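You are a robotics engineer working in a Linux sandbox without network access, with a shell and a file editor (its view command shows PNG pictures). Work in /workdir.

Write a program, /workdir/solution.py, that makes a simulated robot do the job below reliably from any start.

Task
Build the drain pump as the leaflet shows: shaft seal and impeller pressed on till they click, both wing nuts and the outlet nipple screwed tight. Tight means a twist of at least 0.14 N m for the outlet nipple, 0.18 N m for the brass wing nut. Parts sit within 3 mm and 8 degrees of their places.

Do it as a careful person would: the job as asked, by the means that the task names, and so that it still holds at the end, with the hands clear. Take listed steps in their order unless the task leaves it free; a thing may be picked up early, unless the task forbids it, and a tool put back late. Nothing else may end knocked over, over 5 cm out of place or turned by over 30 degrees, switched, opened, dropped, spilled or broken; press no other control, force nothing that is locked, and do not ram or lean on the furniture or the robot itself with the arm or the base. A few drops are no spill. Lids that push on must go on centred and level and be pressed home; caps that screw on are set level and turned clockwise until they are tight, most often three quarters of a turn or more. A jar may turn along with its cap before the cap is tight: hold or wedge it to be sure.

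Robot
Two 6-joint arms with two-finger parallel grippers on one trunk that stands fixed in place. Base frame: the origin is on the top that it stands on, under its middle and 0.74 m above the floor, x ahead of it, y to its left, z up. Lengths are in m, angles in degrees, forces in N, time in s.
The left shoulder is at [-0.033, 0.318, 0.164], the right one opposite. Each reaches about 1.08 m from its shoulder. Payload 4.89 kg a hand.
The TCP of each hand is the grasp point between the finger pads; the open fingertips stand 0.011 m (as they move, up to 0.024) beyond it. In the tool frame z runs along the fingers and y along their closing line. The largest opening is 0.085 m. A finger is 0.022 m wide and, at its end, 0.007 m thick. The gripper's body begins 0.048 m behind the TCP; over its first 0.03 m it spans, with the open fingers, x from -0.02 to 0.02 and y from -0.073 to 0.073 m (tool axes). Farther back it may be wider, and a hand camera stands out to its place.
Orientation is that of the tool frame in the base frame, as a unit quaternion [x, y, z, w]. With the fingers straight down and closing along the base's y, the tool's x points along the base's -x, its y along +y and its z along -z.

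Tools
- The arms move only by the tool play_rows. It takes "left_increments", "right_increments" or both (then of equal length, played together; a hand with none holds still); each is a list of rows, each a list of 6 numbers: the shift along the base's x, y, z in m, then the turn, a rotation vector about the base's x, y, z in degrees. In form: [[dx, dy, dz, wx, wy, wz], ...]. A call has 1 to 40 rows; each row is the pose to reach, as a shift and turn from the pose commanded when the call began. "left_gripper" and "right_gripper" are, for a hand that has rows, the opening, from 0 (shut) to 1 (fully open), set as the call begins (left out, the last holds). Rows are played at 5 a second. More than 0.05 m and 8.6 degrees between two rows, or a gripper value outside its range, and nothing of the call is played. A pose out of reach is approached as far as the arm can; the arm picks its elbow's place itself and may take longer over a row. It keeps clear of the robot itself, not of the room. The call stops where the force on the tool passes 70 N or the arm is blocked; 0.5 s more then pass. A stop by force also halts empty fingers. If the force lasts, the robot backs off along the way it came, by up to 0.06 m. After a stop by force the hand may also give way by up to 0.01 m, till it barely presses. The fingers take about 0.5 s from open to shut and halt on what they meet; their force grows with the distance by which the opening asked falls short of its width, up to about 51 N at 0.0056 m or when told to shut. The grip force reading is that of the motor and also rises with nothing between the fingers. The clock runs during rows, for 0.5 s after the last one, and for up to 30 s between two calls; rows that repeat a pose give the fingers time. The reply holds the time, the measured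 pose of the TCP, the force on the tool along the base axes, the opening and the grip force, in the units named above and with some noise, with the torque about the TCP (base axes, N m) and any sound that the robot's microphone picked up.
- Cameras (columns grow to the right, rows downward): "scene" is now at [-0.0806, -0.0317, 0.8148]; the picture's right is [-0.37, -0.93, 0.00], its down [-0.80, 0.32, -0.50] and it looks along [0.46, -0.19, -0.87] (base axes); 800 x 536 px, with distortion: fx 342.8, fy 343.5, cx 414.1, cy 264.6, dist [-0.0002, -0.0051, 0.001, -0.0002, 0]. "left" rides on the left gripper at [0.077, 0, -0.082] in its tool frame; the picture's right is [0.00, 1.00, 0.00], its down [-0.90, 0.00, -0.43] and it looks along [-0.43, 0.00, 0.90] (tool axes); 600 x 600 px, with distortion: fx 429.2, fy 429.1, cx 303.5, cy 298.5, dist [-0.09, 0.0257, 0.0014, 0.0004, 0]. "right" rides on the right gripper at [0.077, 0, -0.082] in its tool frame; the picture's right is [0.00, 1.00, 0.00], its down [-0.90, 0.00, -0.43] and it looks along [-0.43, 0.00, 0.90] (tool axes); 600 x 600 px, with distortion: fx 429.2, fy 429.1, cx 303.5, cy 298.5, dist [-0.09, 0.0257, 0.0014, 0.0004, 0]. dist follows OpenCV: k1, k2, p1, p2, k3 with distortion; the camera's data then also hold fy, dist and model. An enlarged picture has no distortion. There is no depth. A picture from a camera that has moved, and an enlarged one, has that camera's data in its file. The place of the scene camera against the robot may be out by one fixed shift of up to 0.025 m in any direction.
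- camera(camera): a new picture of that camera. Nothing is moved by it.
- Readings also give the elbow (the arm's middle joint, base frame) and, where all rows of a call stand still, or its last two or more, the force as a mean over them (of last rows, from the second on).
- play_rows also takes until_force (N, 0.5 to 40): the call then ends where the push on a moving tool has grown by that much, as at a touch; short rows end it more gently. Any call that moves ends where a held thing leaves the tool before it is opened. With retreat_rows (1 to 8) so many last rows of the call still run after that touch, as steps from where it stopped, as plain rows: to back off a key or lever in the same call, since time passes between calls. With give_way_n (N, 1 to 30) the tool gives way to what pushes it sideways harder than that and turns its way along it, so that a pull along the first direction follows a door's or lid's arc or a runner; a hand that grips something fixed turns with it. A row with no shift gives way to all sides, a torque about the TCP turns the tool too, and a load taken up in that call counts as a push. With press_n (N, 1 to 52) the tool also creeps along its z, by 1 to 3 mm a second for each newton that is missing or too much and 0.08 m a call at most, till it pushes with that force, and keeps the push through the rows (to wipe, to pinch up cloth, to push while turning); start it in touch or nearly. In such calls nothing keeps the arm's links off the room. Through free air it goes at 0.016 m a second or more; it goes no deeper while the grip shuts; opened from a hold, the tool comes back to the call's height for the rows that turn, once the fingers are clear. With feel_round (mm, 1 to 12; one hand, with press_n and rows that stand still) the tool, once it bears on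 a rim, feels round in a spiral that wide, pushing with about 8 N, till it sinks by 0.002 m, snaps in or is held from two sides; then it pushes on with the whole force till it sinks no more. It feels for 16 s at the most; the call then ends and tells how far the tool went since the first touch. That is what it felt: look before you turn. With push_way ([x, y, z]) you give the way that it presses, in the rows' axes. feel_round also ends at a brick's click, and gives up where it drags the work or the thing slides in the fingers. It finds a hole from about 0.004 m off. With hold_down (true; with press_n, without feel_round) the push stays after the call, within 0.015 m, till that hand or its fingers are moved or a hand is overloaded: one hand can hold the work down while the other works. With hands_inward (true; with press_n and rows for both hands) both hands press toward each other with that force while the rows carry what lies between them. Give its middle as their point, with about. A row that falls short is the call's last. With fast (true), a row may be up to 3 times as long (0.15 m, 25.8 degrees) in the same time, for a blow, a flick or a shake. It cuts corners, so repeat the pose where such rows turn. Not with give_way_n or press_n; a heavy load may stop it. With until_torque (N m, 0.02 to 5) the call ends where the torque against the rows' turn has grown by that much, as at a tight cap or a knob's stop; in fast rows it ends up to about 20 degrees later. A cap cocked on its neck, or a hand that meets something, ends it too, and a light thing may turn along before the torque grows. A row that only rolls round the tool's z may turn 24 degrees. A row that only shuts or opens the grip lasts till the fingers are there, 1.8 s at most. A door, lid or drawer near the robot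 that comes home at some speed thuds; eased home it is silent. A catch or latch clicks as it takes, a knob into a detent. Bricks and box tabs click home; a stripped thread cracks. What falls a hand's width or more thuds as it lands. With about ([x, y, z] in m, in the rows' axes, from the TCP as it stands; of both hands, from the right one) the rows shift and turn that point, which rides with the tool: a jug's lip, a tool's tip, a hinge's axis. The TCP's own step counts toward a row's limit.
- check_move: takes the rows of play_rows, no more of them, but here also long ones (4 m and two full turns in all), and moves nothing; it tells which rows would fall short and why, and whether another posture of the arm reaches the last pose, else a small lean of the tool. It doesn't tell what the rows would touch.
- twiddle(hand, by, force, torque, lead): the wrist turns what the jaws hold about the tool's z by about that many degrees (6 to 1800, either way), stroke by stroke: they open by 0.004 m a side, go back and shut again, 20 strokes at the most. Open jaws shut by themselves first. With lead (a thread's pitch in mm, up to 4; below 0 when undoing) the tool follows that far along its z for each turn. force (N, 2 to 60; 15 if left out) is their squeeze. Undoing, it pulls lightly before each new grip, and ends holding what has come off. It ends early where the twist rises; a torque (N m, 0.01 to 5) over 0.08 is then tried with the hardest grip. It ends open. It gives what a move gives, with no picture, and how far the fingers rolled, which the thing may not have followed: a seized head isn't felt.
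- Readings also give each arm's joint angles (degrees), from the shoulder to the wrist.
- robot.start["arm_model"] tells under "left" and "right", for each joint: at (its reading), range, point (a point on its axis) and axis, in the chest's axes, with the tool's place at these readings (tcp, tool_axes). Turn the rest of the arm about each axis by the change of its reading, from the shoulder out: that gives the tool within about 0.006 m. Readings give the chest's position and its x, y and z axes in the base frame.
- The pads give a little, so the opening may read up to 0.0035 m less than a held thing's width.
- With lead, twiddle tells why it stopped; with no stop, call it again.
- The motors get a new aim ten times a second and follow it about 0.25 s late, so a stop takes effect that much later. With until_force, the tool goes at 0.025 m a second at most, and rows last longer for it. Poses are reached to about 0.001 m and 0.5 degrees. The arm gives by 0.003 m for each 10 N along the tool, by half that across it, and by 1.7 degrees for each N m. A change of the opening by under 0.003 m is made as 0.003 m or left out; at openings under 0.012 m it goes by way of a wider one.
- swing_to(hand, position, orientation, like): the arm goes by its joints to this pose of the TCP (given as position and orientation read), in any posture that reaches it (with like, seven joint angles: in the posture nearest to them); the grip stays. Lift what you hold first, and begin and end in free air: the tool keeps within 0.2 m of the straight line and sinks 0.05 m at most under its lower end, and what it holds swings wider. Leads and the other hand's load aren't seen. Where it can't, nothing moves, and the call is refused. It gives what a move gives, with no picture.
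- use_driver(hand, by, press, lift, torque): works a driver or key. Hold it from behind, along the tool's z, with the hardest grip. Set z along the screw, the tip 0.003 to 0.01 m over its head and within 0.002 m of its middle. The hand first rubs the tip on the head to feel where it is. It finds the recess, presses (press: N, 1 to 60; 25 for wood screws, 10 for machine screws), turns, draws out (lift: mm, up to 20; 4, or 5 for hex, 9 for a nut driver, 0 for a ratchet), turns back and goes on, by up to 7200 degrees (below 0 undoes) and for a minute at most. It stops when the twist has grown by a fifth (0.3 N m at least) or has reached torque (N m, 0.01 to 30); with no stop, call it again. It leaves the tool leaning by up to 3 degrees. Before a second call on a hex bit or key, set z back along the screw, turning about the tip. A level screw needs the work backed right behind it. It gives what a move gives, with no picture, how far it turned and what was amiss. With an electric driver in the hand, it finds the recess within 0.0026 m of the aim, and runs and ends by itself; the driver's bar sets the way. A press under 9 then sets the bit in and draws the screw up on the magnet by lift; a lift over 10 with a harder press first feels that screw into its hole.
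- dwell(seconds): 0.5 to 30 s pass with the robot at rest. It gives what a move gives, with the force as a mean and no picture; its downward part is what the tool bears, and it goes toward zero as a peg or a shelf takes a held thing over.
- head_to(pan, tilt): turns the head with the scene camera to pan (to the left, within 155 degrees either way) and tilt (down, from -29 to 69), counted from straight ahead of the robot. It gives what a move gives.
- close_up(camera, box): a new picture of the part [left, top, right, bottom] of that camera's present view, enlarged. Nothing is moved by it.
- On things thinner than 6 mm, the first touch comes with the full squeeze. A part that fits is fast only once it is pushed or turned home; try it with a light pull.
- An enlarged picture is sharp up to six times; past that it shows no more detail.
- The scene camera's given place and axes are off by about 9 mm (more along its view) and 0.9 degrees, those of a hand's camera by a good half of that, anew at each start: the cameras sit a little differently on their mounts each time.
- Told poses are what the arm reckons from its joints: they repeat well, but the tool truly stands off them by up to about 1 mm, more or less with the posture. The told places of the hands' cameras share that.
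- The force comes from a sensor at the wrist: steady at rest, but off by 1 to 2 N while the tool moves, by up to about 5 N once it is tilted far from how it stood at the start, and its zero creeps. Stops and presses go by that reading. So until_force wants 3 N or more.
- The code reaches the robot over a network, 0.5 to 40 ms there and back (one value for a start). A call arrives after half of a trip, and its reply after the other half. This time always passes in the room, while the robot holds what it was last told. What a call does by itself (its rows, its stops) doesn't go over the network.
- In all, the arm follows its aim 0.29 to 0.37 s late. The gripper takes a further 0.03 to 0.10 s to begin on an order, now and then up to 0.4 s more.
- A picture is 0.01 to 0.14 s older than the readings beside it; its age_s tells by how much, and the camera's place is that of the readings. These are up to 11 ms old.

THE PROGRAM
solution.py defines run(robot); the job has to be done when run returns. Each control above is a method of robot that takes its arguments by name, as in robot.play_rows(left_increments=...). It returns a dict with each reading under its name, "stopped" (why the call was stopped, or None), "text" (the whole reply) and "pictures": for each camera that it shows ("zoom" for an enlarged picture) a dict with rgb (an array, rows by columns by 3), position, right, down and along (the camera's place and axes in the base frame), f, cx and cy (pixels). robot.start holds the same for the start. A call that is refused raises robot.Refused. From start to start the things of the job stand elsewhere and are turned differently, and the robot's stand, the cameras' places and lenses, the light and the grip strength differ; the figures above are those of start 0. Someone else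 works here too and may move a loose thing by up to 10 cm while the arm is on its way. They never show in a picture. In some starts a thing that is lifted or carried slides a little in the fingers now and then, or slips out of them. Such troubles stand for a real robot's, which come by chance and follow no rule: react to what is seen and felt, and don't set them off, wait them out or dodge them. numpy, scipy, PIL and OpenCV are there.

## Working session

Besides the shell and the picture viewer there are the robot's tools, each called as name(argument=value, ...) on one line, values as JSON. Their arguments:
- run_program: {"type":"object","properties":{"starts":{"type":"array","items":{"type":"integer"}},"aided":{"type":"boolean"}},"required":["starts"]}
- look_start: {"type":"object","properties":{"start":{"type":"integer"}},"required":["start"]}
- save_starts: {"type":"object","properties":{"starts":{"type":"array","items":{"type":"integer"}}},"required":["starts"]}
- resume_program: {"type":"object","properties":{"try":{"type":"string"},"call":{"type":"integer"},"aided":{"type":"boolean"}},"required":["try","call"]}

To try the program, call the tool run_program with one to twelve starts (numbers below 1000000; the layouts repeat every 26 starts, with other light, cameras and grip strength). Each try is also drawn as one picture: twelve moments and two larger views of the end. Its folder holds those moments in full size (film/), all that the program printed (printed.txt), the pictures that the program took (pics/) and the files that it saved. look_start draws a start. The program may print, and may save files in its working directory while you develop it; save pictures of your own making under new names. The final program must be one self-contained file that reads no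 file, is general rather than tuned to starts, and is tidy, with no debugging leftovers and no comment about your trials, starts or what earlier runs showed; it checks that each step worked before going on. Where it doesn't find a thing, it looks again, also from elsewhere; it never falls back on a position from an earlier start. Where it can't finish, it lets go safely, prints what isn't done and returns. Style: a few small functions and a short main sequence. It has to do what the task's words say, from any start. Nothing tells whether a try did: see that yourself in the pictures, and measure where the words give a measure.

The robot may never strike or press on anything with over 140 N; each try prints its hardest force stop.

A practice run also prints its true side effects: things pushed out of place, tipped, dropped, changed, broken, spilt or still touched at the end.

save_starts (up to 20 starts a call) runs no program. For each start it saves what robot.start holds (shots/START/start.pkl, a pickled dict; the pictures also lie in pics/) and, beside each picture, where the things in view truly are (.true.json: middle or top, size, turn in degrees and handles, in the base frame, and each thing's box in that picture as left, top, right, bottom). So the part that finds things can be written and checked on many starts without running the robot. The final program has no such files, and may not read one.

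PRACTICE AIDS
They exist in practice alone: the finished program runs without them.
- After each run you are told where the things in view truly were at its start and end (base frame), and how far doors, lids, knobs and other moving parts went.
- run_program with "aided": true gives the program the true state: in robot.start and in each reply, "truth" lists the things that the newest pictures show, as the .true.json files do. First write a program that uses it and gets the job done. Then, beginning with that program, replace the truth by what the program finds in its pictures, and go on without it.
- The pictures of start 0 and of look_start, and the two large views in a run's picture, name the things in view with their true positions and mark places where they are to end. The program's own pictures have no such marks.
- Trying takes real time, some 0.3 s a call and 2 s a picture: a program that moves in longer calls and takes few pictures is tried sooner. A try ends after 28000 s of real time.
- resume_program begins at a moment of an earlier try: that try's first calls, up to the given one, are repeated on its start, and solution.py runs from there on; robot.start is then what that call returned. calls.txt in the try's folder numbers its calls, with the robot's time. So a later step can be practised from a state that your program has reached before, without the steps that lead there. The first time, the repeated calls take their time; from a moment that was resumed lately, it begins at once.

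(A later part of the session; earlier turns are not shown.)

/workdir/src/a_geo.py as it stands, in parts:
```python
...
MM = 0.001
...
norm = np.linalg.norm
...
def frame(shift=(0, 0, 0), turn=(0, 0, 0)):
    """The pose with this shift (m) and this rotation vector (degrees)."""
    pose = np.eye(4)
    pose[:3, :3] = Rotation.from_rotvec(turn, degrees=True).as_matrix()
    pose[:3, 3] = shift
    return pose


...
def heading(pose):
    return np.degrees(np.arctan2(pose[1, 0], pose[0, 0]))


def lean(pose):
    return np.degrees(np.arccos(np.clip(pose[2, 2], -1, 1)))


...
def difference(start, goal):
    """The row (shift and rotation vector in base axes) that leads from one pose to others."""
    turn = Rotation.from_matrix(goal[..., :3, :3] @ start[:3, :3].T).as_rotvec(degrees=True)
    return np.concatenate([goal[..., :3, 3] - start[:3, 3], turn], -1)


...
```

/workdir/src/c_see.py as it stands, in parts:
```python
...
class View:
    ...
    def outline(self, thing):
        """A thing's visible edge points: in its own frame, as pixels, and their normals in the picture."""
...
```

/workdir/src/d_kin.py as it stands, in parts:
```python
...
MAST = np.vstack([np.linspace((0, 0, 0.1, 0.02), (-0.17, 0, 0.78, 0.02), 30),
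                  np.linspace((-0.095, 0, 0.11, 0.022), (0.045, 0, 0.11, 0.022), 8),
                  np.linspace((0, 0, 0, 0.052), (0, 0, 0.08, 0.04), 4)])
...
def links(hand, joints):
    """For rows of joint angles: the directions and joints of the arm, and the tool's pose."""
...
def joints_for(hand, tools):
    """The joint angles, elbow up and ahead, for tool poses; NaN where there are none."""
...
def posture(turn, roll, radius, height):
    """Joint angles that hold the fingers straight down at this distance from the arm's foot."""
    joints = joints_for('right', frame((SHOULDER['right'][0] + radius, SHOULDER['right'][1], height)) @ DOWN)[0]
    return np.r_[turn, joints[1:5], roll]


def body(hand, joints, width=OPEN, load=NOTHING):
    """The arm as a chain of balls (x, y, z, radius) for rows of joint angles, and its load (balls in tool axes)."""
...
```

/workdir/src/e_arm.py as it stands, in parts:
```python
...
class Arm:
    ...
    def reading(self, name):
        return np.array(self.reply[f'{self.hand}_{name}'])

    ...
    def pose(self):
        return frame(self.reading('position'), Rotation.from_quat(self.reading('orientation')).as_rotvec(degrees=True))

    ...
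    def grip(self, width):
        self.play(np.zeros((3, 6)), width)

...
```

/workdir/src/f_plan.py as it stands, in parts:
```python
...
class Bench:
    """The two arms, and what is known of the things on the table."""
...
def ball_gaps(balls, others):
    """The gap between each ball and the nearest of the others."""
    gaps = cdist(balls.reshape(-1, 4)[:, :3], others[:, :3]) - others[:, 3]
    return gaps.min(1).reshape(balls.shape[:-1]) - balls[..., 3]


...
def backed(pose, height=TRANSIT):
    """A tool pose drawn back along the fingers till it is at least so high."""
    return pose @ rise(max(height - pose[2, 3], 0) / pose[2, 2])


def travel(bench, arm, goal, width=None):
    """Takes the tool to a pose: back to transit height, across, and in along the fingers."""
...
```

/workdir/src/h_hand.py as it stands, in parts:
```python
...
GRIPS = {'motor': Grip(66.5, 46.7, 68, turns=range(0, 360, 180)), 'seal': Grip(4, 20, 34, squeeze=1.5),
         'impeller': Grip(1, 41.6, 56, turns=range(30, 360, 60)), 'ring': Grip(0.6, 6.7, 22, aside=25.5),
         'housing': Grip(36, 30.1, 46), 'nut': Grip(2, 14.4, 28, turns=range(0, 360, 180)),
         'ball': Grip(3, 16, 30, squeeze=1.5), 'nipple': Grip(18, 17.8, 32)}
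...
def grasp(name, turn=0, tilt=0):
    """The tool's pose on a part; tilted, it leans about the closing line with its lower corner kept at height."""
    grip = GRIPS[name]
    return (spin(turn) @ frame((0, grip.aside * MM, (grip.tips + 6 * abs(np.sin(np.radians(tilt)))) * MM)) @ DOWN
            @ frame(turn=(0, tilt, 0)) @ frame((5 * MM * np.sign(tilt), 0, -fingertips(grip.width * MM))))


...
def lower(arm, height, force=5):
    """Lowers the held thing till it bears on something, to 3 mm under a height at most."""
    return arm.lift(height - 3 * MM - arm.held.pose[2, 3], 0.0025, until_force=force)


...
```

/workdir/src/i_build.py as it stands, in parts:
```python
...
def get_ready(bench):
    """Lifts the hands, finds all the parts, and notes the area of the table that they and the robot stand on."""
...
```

View /workdir/v/a.png

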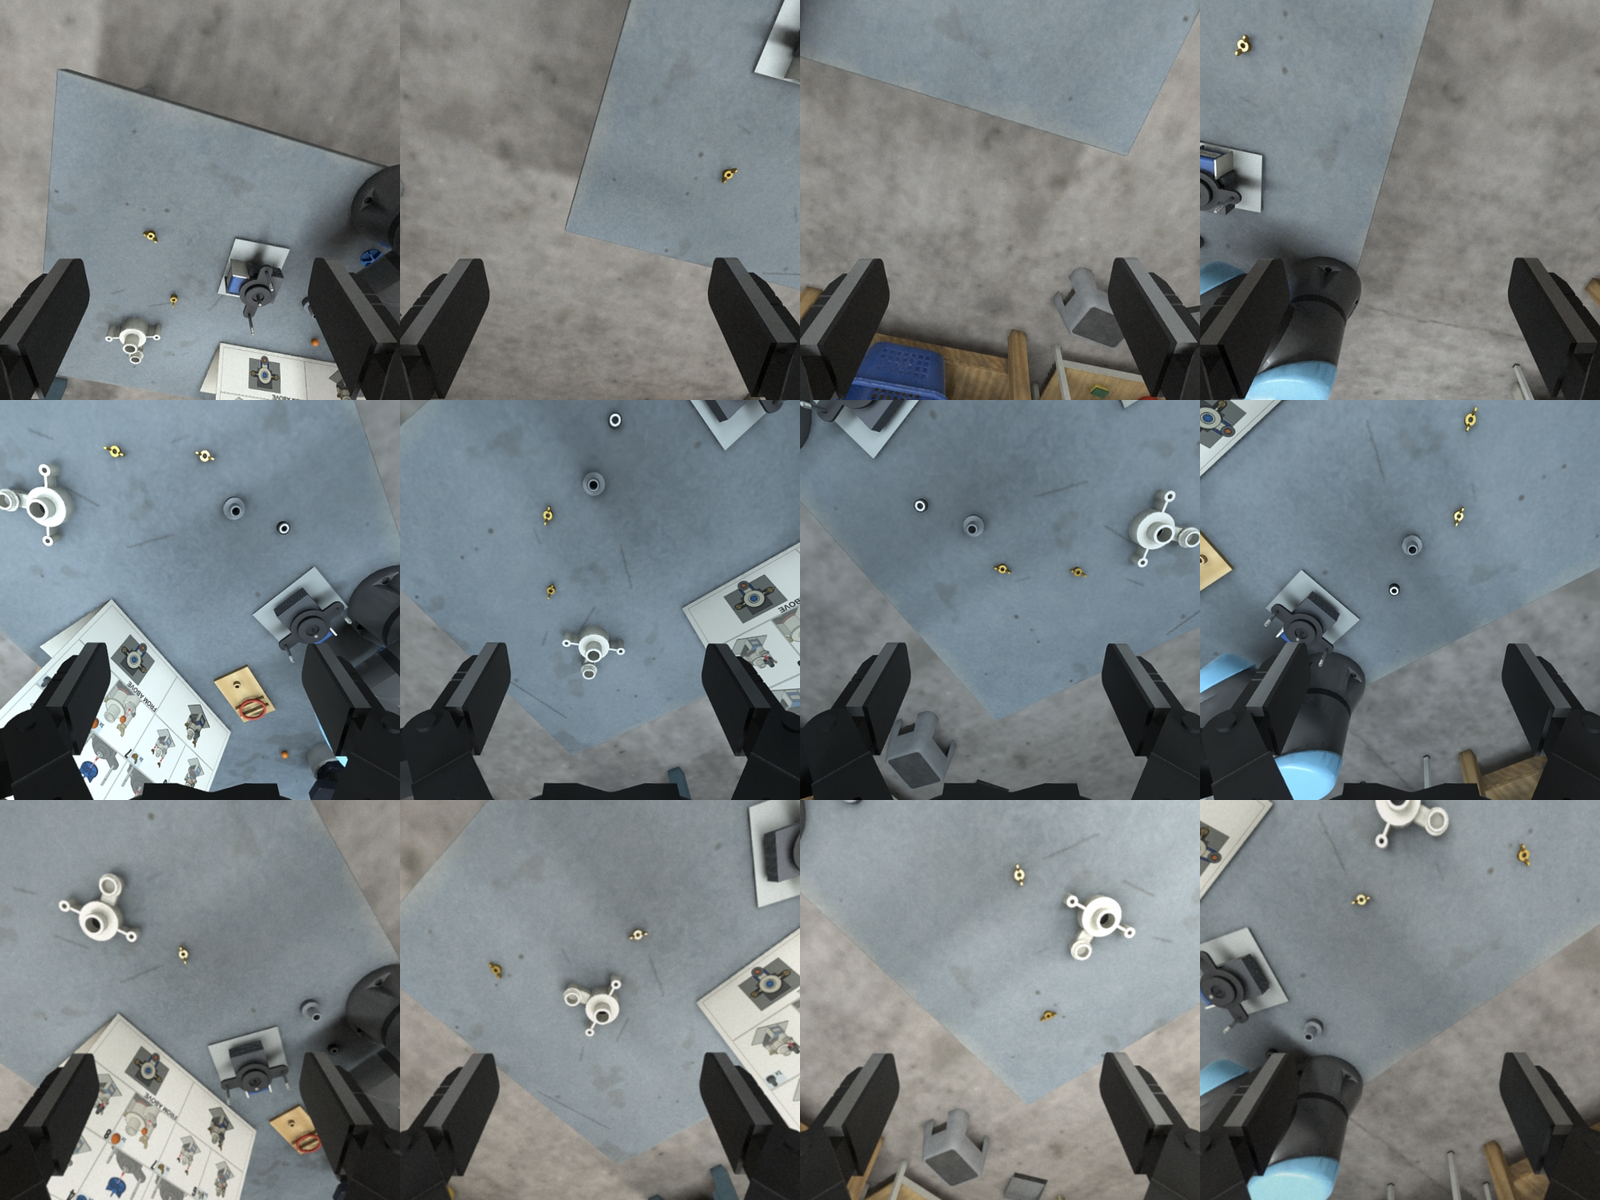

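```bash
cd /workdir && cat > src/mk.sh <<'E'
cd /workdir/src; cat a_geo.py b_shapes.py c_see.py d_kin.py e_arm.py f_plan.py g_find.py h_hand.py i_build.py "$@" > ../solution.py
E
cat > src/x_dbg.py <<'E'

import pickle,time,traceback
def overlay(view,*things,name=None):
    im=np.clip((view.rgb/255.)**0.7*255,0,255).astype(np.uint8).copy()
    for t in things:
        for u in view.outline(t)[1]: cv2.circle(im,(int(u[0]*8),int(u[1]*8)),8,(255,0,255),-1,cv2.LINE_AA,3)
    if name: cv2.imwrite(name+'.jpg',im[...,::-1])
    return im
def P(pose): return '(%.1f %.1f %.1f | %.1f lean %.1f)'%(*(pose[:3,3]*1000),heading(pose),min(lean(pose),180-lean(pose)))
class Spy:
    def __init__(s,r): s.r=r; s.start=r.start; s.Refused=r.Refused; s.truth=r.start.get('truth',[]); s.n=0; s.t=0; s.pics=0
    def __getattr__(s,k):
        def f(**a):
            o=getattr(s.r,k)(**a); s.n+=1; s.t=o.get('clock',s.t); s.pics+=k=='close_up'
            if o.get('pictures') and 'truth' in o: s.truth=o['truth']
            return o
        return f
def say(arm,tag):
    r=arm.reply; s=r['text']; i=s.lower().find('heard')
    print('  %-9s #%d t=%.0f %s w=%.1f g=%.0f F=%s T=%s %s %s'%(tag,arm.robot.n,r['clock'],P(arm.pose),arm.width*1000,arm.reading('grip_force'),arm.reading('wrist_force'),arm.reading('ft_torque'),(r['stopped'] or '')[:100],s[i:i+60].split('\n')[0] if i>=0 else ''))
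def inventory(bench):
    for t in bench.things: print('   inv',t.name,P(t.pose),'doubt %.3f score %.2f'%(t.doubt,t.score))
E
cat > src/y.py <<'E'
def run(robot):
    robot=Spy(robot); bench=Bench(robot)
    try: get_ready(bench)
    except Exception: traceback.print_exc()
    print('survey done t=%.0f pics=%d cpu=%.0f'%(robot.t,robot.pics,time.process_time())); inventory(bench)
    names=['foot']+['base']*5+['sh']*4+['upper']*12+['elbow']*4+['fore']*12+['w1']*4+['w2']*5+['w3']*5+['cam']*2+['kn']*2+['f1']*2+['f2']*2+['pad']*4
    R,Lf=bench.builder,bench.helper; out=[]
    cases=[('impeller',(.126,-.32),-23),('nipple',(.143,-.333),0),('nut',(.096,.016),97),('impeller',(.056,-.296),-48),('impeller',(.009,-.31),113),('seal',(.133,-.313),0),('ball',(-.111,-.006),0),('seal',(.075,.028),0)]
    if robot.start['right_position'][0]>0.3 and abs(robot.start['right_position'][1]+.7793)<.001:
        travel(bench,Lf,links('left',posture(-20,0,.33,.42))[-1][0]); travel(bench,R,links('right',posture(20,0,.33,.42))[-1][0])
        for n,xy,yaw in cases:
            R.grip(GRIPS[n].opening*MM)
            for turn in range(0,360,30) if n!='nut' else (0,180,20,200,-20,160):
                for tilt in (0,24,-24,35,-35,45,-45):
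                    G=frame((*xy,0),(0,0,yaw))@grasp(n,turn,tilt); q=joints_for('right',[backed(G),G])
                    if not np.isfinite(q).all(): continue
                    B=body('right',q[1],GRIPS[n].opening*MM)[0]
                    own=norm(B[38:,None,:3]-B[None,:22,:3],axis=2)-B[38:,None,3]-B[None,:22,3]; i,j=np.unravel_index(own.argmin(),own.shape); mg=ball_gaps(B,MAST)
                    if min(own.min(),mg.min()+.018)<0.005 or min(own.min(),mg.min()+.018)>0.04: continue
                    mid=posture(q[0,0],q[0,5],.38,.35)
                    path=links('right',np.vstack([np.linspace(R.joints,mid,6)[1:],q]))[-1]
                    t=robot.check_move(right_increments=difference(R.pose,path).tolist())['text']
                    out.append((n,xy,turn,tilt,own.min(),names[38+i],names[j],mg.min(),names[mg.argmin()],t,q[1]))
        pickle.dump(out,open('probe.pkl','wb')); print(len(out))
E
sh src/mk.sh x_dbg.py y.py; python3 -c "import ast;ast.parse(open('solution.py').read())"
```

```text
(no output)
```

run_program(starts=[0,3,8,21,10,11])

```text
start 0: the program ran to its end; ended at 73 s after 187 calls; force stops 0; side effects: none; picture: runs/026_start0/film.png
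truly, at the start (base frame, m): drain pump motor middle [0.347, -0.405, 0.056], turned 48.0 degrees; sealing ring middle [0.135, -0.104, 0.022], turned -50.0 degrees; pump housing middle [0.654, -0.367, 0.029], turned 154.0 degrees; check ball middle [0.304, -0.151, 0.008], turned -94.0 degrees; shaft seal middle [0.081, -0.051, 0.006], turned 116.0 degrees; impeller middle [0.126, -0.32, 0.007], turned -23.0 degrees; brass wing nut middle [0.522, -0.42, 0.009], turned 57.0 degrees; brass wing nut middle [0.478, -0.576, 0.009], turned 113.0 degrees; outlet nipple middle [0.273, -0.268, 0.02], turned -44.0 degrees; leaflet middle [0.411, -0.038, 0.133], turned -43.0 degrees; small parts board middle [0.154, -0.127, 0.01], turned -50.0 degrees
truly, at the end (base frame, m): drain pump motor middle [0.347, -0.405, 0.056], turned 48.0 degrees; sealing ring middle [0.135, -0.104, 0.022], turned -50.0 degrees; pump housing middle [0.654, -0.367, 0.029], turned 154.0 degrees; check ball middle [0.304, -0.151, 0.008], turned -94.0 degrees; shaft seal middle [0.081, -0.051, 0.006], turned 116.0 degrees; impeller middle [0.126, -0.32, 0.007], turned -23.0 degrees; brass wing nut middle [0.522, -0.42, 0.009], turned 57.0 degrees; outlet nipple middle [0.273, -0.268, 0.02], turned -44.0 degrees; leaflet middle [0.411, -0.038, 0.133], turned -43.0 degrees; small parts board middle [0.154, -0.127, 0.01], turned -50.0 degrees
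survey done t=51 pics=14 cpu=29
   inv board (183.8 -157.1 0.0 | -49.3 lean 0.0) doubt 0.012 score 0.84
   inv housing (645.3 -382.2 0.0 | 153.7 lean 0.0) doubt 0.012 score 0.82
   inv ring (136.1 -100.8 19.0 | -0.0 lean 0.0) doubt 0.012 score 0.86
   inv nipple (277.7 -268.4 0.0 | 0.0 lean 0.0) doubt 0.012 score 0.82
   inv ball (309.6 -149.7 0.0 | 0.0 lean 0.0) doubt 0.012 score 0.95
   inv seal (82.2 -47.1 0.0 | -0.0 lean 0.0) doubt 0.012 score 0.77
   inv nut (477.2 -575.7 0.0 | 112.6 lean 0.0) doubt 0.012 score 0.72
   inv motor (344.5 -401.7 0.0 | 48.2 lean 0.0) doubt 0.012 score 0.71
   inv impeller (128.7 -321.8 0.0 | 36.6 lean 0.0) doubt 0.012 score 0.85
   inv nut (521.0 -418.0 0.0 | 56.7 lean 0.0) doubt 0.012 score 0.65
   inv leaflet (417.2 -37.8 0.0 | -42.6 lean 0.0) doubt 0.012 score 0.60
155

start 3: the program ran to its end; ended at 39 s after 20 calls; force stops 0; side effects: none; picture: runs/026_start3/film.png
truly, at the start (base frame, m): drain pump motor middle [0.257, -0.524, 0.056], turned -168.0 degrees; sealing ring middle [0.16, -0.153, 0.022], turned -57.0 degrees; pump housing middle [0.647, -0.384, 0.029], turned -148.0 degrees; check ball middle [0.101, -0.111, 0.008], turned -120.0 degrees; shaft seal middle [0.293, -0.373, 0.006], turned -63.0 degrees; impeller middle [0.255, -0.271, 0.007], turned 143.0 degrees; brass wing nut middle [0.365, -0.333, 0.009], turned 168.0 degrees; brass wing nut middle [0.373, -0.474, 0.009], turned -39.0 degrees; outlet nipple middle [0.53, -0.514, 0.02], turned -137.0 degrees; leaflet middle [0.408, -0.092, 0.133], turned -42.0 degrees; small parts board middle [0.176, -0.179, 0.01], turned -57.0 degrees
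truly, at the end (base frame, m): drain pump motor middle [0.257, -0.524, 0.056], turned -168.0 degrees; pump housing middle [0.647, -0.384, 0.029], turned -148.0 degrees; shaft seal middle [0.293, -0.373, 0.006], turned -63.0 degrees; impeller middle [0.255, -0.271, 0.007], turned 143.0 degrees; brass wing nut middle [0.365, -0.333, 0.009], turned 168.0 degrees; brass wing nut middle [0.373, -0.474, 0.009], turned -39.0 degrees; outlet nipple middle [0.53, -0.514, 0.02], turned -137.0 degrees; leaflet middle [0.408, -0.092, 0.133], turned -42.0 degrees
survey done t=39 pics=14 cpu=26
   inv board (196.6 -214.5 0.0 | -56.9 lean 0.0) doubt 0.012 score 0.77
   inv ring (158.9 -155.9 19.0 | 0.0 lean 0.0) doubt 0.012 score 0.83
   inv ball (103.0 -115.5 0.0 | 0.0 lean 0.0) doubt 0.012 score 0.86
   inv nut (365.7 -338.7 0.0 | 152.8 lean 0.0) doubt 0.012 score 0.71
   inv nut (366.9 -482.8 0.0 | 146.7 lean 0.0) doubt 0.012 score 0.71
   inv seal (289.7 -372.3 0.0 | -0.0 lean 0.0) doubt 0.012 score 0.67
   inv impeller (250.0 -280.8 0.0 | 22.9 lean 0.0) doubt 0.012 score 0.76
   inv nipple (527.9 -513.9 0.0 | 0.0 lean 0.0) doubt 0.012 score 0.71
   inv leaflet (416.1 -97.8 0.0 | -44.7 lean 0.0) doubt 0.012 score 0.60
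   inv motor (259.4 -523.6 0.0 | -168.9 lean 0.0) doubt 0.012 score 0.63
   inv housing (657.9 -413.7 0.0 | -147.4 lean 0.0) doubt 0.012 score 0.80

start 8: the program ran to its end; ended at 42 s after 21 calls; force stops 0; side effects: none; picture: runs/026_start8/film.png
truly, at the start (base frame, m): drain pump motor middle [0.173, -0.295, 0.056], turned -38.0 degrees; sealing ring middle [0.16, -0.012, 0.022], turned -48.0 degrees; check ball middle [0.283, -0.208, 0.008], turned 155.0 degrees; impeller middle [0.377, -0.263, 0.007], turned -51.0 degrees; outlet nipple middle [0.471, -0.394, 0.02], turned 142.0 degrees; leaflet middle [0.466, -0.087, 0.133], turned -43.0 degrees; small parts board middle [0.18, -0.035, 0.01], turned -48.0 degrees
truly, at the end (base frame, m): drain pump motor middle [0.173, -0.295, 0.056], turned -38.0 degrees; sealing ring middle [0.16, -0.012, 0.022], turned -48.0 degrees; check ball middle [0.283, -0.208, 0.008], turned 155.0 degrees; shaft seal middle [0.027, -0.29, 0.006], turned 139.0 degrees; impeller middle [0.377, -0.263, 0.007], turned -51.0 degrees; brass wing nut middle [0.329, -0.61, 0.009], turned 169.0 degrees; brass wing nut middle [0.359, -0.527, 0.009], turned 141.0 degrees; outlet nipple middle [0.471, -0.394, 0.02], turned 142.0 degrees; soldering iron stand middle [0.078, 0.714, 0.183], turned 45.0 degrees; leaflet middle [0.466, -0.087, 0.133], turned -43.0 degrees; small parts board middle [0.18, -0.035, 0.01], turned -48.0 degrees
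Traceback (most recent call last):
  File "solution.py", line 1618, in run
    try: get_ready(bench)
         ~~~~~~~~~^^^^^^^
  File "solution.py", line 1537, in get_ready
    survey(bench)
    ~~~~~~^^^^^^^
  File "solution.py", line 968, in survey
    visit(bench, vague[0])
    ~~~~~^^^^^^^^^^^^^^^^^
  File "solution.py", line 955, in visit
    go(bench, plan, plan.poses[-1], OPEN)
    ~~^^^^^^^^^^^^^^^^^^^^^^^^^^^^^^^^^^^
  File "solution.py", line 945, in go
    travel(bench, plan.arm, pose, None if plan.arm.held else width)
    ~~~~~~^^^^^^^^^^^^^^^^^^^^^^^^^^^^^^^^^^^^^^^^^^^^^^^^^^^^^^^^^
  File "solution.py", line 787, in travel
    arm.follow(np.vstack([route(bench, arm, way_in[0], width or arm.width), way_in]), width)
    ~~~~~~~~~~^^^^^^^^^^^^^^^^^^^^^^^^^^^^^^^^^^^^^^^^^^^^^^^^^^^^^^^^^^^^^^^^^^^^^^^^^^^^^^
  File "solution.py", line 662, in follow
    raise Trouble(f'the {self.hand} arm was stopped on its way: {self.reply["stopped"]}')
<run_path>.Trouble: the left arm was stopped on its way: stopped in row 8 (left hand): the arm was blocked (upper arm on something outside); the commanded pose is now the measured one
survey done t=42 pics=13 cpu=21
   inv board (208.7 -65.3 0.0 | -48.0 lean 0.0) doubt 0.012 score 0.88
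   inv impeller (375.9 -259.9 0.0 | 9.0 lean 0.0) doubt 0.012 score 0.75
   inv ring (160.6 -12.2 19.0 | 0.0 lean 0.0) doubt 0.012 score 0.85
   inv nipple (472.5 -396.8 0.0 | -0.0 lean 0.0) doubt 0.012 score 0.67
   inv ball (283.4 -208.8 0.0 | 0.0 lean 0.0) doubt 0.012 score 0.98
   inv seal (27.1 -290.3 0.0 | -0.0 lean 0.0) doubt 0.012 score 0.64
   inv motor (172.7 -295.3 0.0 | -38.5 lean 0.0) doubt 0.012 score 0.69
   inv nut (358.7 -529.4 0.0 | 140.3 lean 0.0) doubt 0.012 score 0.70
   inv leaflet (477.1 -77.3 0.0 | -44.9 lean 0.0) doubt 0.012 score 0.63
   inv nut (16.8 618.9 0.0 | 77.6 lean 0.0) doubt 0.050 score 0.46

start 21: the program ran to its end; ended at 51 s after 25 calls; force stops 0; side effects: none; picture: runs/026_start21/film.png
truly, at the start (base frame, m): drain pump motor middle [0.246, -0.392, 0.056], turned -81.0 degrees; sealing ring middle [0.147, -0.089, 0.022], turned -53.0 degrees; pump housing middle [0.711, -0.428, 0.029], turned -61.0 degrees; check ball middle [0.242, -0.058, 0.008], turned -29.0 degrees; shaft seal middle [0.239, -0.225, 0.006], turned -57.0 degrees; impeller middle [-0.037, -0.287, 0.007], turned -57.0 degrees; brass wing nut middle [0.536, -0.451, 0.009], turned -119.0 degrees; brass wing nut middle [0.395, -0.434, 0.009], turned -20.0 degrees; outlet nipple middle [0.288, -0.587, 0.02], turned -122.0 degrees; leaflet middle [0.516, -0.146, 0.133], turned -41.0 degrees; small parts board middle [0.165, -0.113, 0.01], turned -53.0 degrees
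truly, at the end (base frame, m): drain pump motor middle [0.246, -0.392, 0.056], turned -81.0 degrees; pump housing middle [0.711, -0.428, 0.029], turned -61.0 degrees; brass wing nut middle [0.536, -0.451, 0.009], turned -119.0 degrees; brass wing nut middle [0.395, -0.434, 0.009], turned -20.0 degrees; outlet nipple middle [0.288, -0.587, 0.02], turned -122.0 degrees; leaflet middle [0.516, -0.146, 0.133], turned -41.0 degrees
survey done t=51 pics=15 cpu=27
   inv board (193.1 -149.9 0.0 | -53.5 lean 0.0) doubt 0.012 score 0.78
   inv ring (152.5 -92.8 19.0 | -0.0 lean 0.0) doubt 0.012 score 0.88
   inv nipple (284.9 -586.7 0.0 | -0.0 lean 0.0) doubt 0.012 score 0.52
   inv ball (246.1 -63.3 0.0 | 0.0 lean 0.0) doubt 0.012 score 0.89
   inv seal (235.8 -225.1 0.0 | 0.0 lean 0.0) doubt 0.012 score 0.68
   inv nut (389.8 -435.0 0.0 | 175.3 lean 0.0) doubt 0.012 score 0.69
   inv motor (243.9 -391.7 0.0 | -80.6 lean 0.0) doubt 0.012 score 0.70
   inv nut (529.1 -452.8 0.0 | 60.4 lean 0.0) doubt 0.012 score 0.73
   inv impeller (-40.8 -287.8 0.0 | 2.2 lean 0.0) doubt 0.012 score 0.66
   inv leaflet (526.7 -146.0 0.0 | -42.4 lean 0.0) doubt 0.012 score 0.61
   inv housing (722.4 -420.7 0.0 | -61.0 lean 0.0) doubt 0.012 score 0.82

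start 10: the program ran to its end; ended at 37 s after 22 calls; force stops 0; side effects: none; picture: runs/026_start10/film.png
truly, at the start (base frame, m): drain pump motor middle [0.197, 0.079, 0.056], turned -93.0 degrees; sealing ring middle [-0.034, -0.263, 0.022], turned 53.0 degrees; pump housing middle [0.167, 0.303, 0.029], turned -104.0 degrees; check ball middle [0.105, -0.037, 0.008], turned -38.0 degrees; shaft seal middle [0.273, -0.132, 0.006], turned 167.0 degrees; impeller middle [0.174, -0.097, 0.007], turned 59.0 degrees; brass wing nut middle [0.096, 0.016, 0.009], turned 97.0 degrees; brass wing nut middle [0.044, 0.282, 0.009], turned 162.0 degrees; outlet nipple middle [0.067, 0.127, 0.02], turned -49.0 degrees
truly, at the end (base frame, m): drain pump motor middle [0.197, 0.079, 0.056], turned -93.0 degrees; sealing ring middle [-0.034, -0.263, 0.022], turned 53.0 degrees; pump housing middle [0.167, 0.303, 0.029], turned -104.0 degrees; check ball middle [0.105, -0.037, 0.008], turned -38.0 degrees; shaft seal middle [0.273, -0.132, 0.006], turned 167.0 degrees; impeller middle [0.174, -0.097, 0.007], turned 59.0 degrees; brass wing nut middle [0.096, 0.016, 0.009], turned 97.0 degrees; brass wing nut middle [0.044, 0.282, 0.009], turned 162.0 degrees; outlet nipple middle [0.067, 0.127, 0.02], turned -49.0 degrees; small parts board middle [-0.016, -0.239, 0.01], turned 53.0 degrees; leaflet middle [-0.174, 0.079, 0.133], turned 85.0 degrees
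survey done t=36 pics=15 cpu=22
   inv motor (202.8 84.6 0.0 | -93.3 lean 0.0) doubt 0.012 score 0.72
   inv impeller (180.2 -93.7 0.0 | -1.0 lean 0.0) doubt 0.012 score 0.72
   inv ball (110.7 -32.9 0.0 | -0.0 lean 0.0) doubt 0.012 score 0.94
   inv seal (280.1 -128.7 0.0 | -0.0 lean 0.0) doubt 0.012 score 0.78
   inv nipple (72.9 132.9 0.0 | 0.0 lean 0.0) doubt 0.012 score 0.62
   inv nut (49.6 288.7 0.0 | 155.3 lean 0.0) doubt 0.012 score 0.67
   inv board (18.6 -205.1 0.0 | 53.3 lean 0.0) doubt 0.012 score 0.66
   inv leaflet (-174.2 95.8 0.0 | 85.6 lean 0.0) doubt 0.012 score 0.50
   inv nut (102.4 20.5 0.0 | 91.2 lean 0.0) doubt 0.012 score 0.63
   inv housing (199.9 311.1 0.0 | 76.2 lean 0.0) doubt 0.012 score 0.55
   inv ring (-24.8 -263.7 19.0 | 0.0 lean 0.0) doubt 0.012 score 0.84

start 11: the program ran to its end; ended at 35 s after 19 calls; force stops 0; side effects: none; picture: runs/026_start11/film.png
truly, at the start (base frame, m): drain pump motor middle [0.141, -0.276, 0.056], turned -106.0 degrees; sealing ring middle [-0.035, 0.182, 0.022], turned -18.0 degrees; pump housing middle [0.373, -0.29, 0.029], turned 137.0 degrees; impeller middle [-0.085, -0.223, 0.007], turned 60.0 degrees; brass wing nut middle [0.258, -0.138, 0.009], turned -39.0 degrees; brass wing nut middle [0.258, -0.377, 0.009], turned -112.0 degrees; outlet nipple middle [0.068, -0.151, 0.02], turned -65.0 degrees; leaflet middle [0.323, 0.046, 0.133], turned -51.0 degrees
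truly, at the end (base frame, m): drain pump motor middle [0.141, -0.276, 0.056], turned -106.0 degrees; sealing ring middle [-0.035, 0.182, 0.022], turned -18.0 degrees; pump housing middle [0.373, -0.29, 0.029], turned 137.0 degrees; check ball middle [-0.111, -0.006, 0.008], turned 155.0 degrees; shaft seal middle [0.075, 0.028, 0.006], turned -95.0 degrees; impeller middle [-0.085, -0.223, 0.007], turned 60.0 degrees; outlet nipple middle [0.068, -0.151, 0.02], turned -65.0 degrees; small parts board middle [-0.007, 0.173, 0.01], turned -18.0 degrees
Traceback (most recent call last):
  File "solution.py", line 1618, in run
    try: get_ready(bench)
         ~~~~~~~~~^^^^^^^
  File "solution.py", line 1537, in get_ready
    survey(bench)
    ~~~~~~^^^^^^^
  File "solution.py", line 979, in survey
    visit(bench, Thing(KINDS['ball'], frame(spot)))
    ~~~~~^^^^^^^^^^^^^^^^^^^^^^^^^^^^^^^^^^^^^^^^^^
  File "solution.py", line 955, in visit
    go(bench, plan, plan.poses[-1], OPEN)
    ~~^^^^^^^^^^^^^^^^^^^^^^^^^^^^^^^^^^^
  File "solution.py", line 945, in go
    travel(bench, plan.arm, pose, None if plan.arm.held else width)
    ~~~~~~^^^^^^^^^^^^^^^^^^^^^^^^^^^^^^^^^^^^^^^^^^^^^^^^^^^^^^^^^
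  File "solution.py", line 787, in travel
    arm.follow(np.vstack([route(bench, arm, way_in[0], width or arm.width), way_in]), width)
                          ~~~~~^^^^^^^^^^^^^^^^^^^^^^^^^^^^^^^^^^^^^^^^^^^
  File "solution.py", line 762, in route
    raise Trouble(f'the {arm.hand} arm has no free way')
<run_path>.Trouble: the left arm has no free way
survey done t=35 pics=13 cpu=23
   inv housing (357.5 -304.2 0.0 | 136.8 lean 0.0) doubt 0.012 score 0.69
   inv nipple (60.4 -148.7 0.0 | -0.0 lean 0.0) doubt 0.012 score 0.53
   inv nut (291.7 -157.8 0.0 | 139.9 lean 0.0) doubt 0.050 score 0.64
   inv seal (235.1 78.0 0.0 | -0.0 lean 0.0) doubt 0.050 score 0.63
   inv board (22.0 156.5 0.0 | -18.0 lean 0.0) doubt 0.012 score 0.68
   inv ring (-39.5 178.6 19.0 | -0.0 lean 0.0) doubt 0.012 score 0.71
   inv nut (302.3 400.0 0.0 | 69.3 lean 0.0) doubt 0.050 score 0.50
   inv impeller (-65.8 -238.2 0.0 | -1.0 lean 0.0) doubt 0.050 score 0.70
   inv leaflet (326.5 44.5 0.0 | -49.3 lean 0.0) doubt 0.012 score 0.66
   inv ball (-115.3 -7.9 0.0 | 0.0 lean 0.0) doubt 0.012 score 0.76
```

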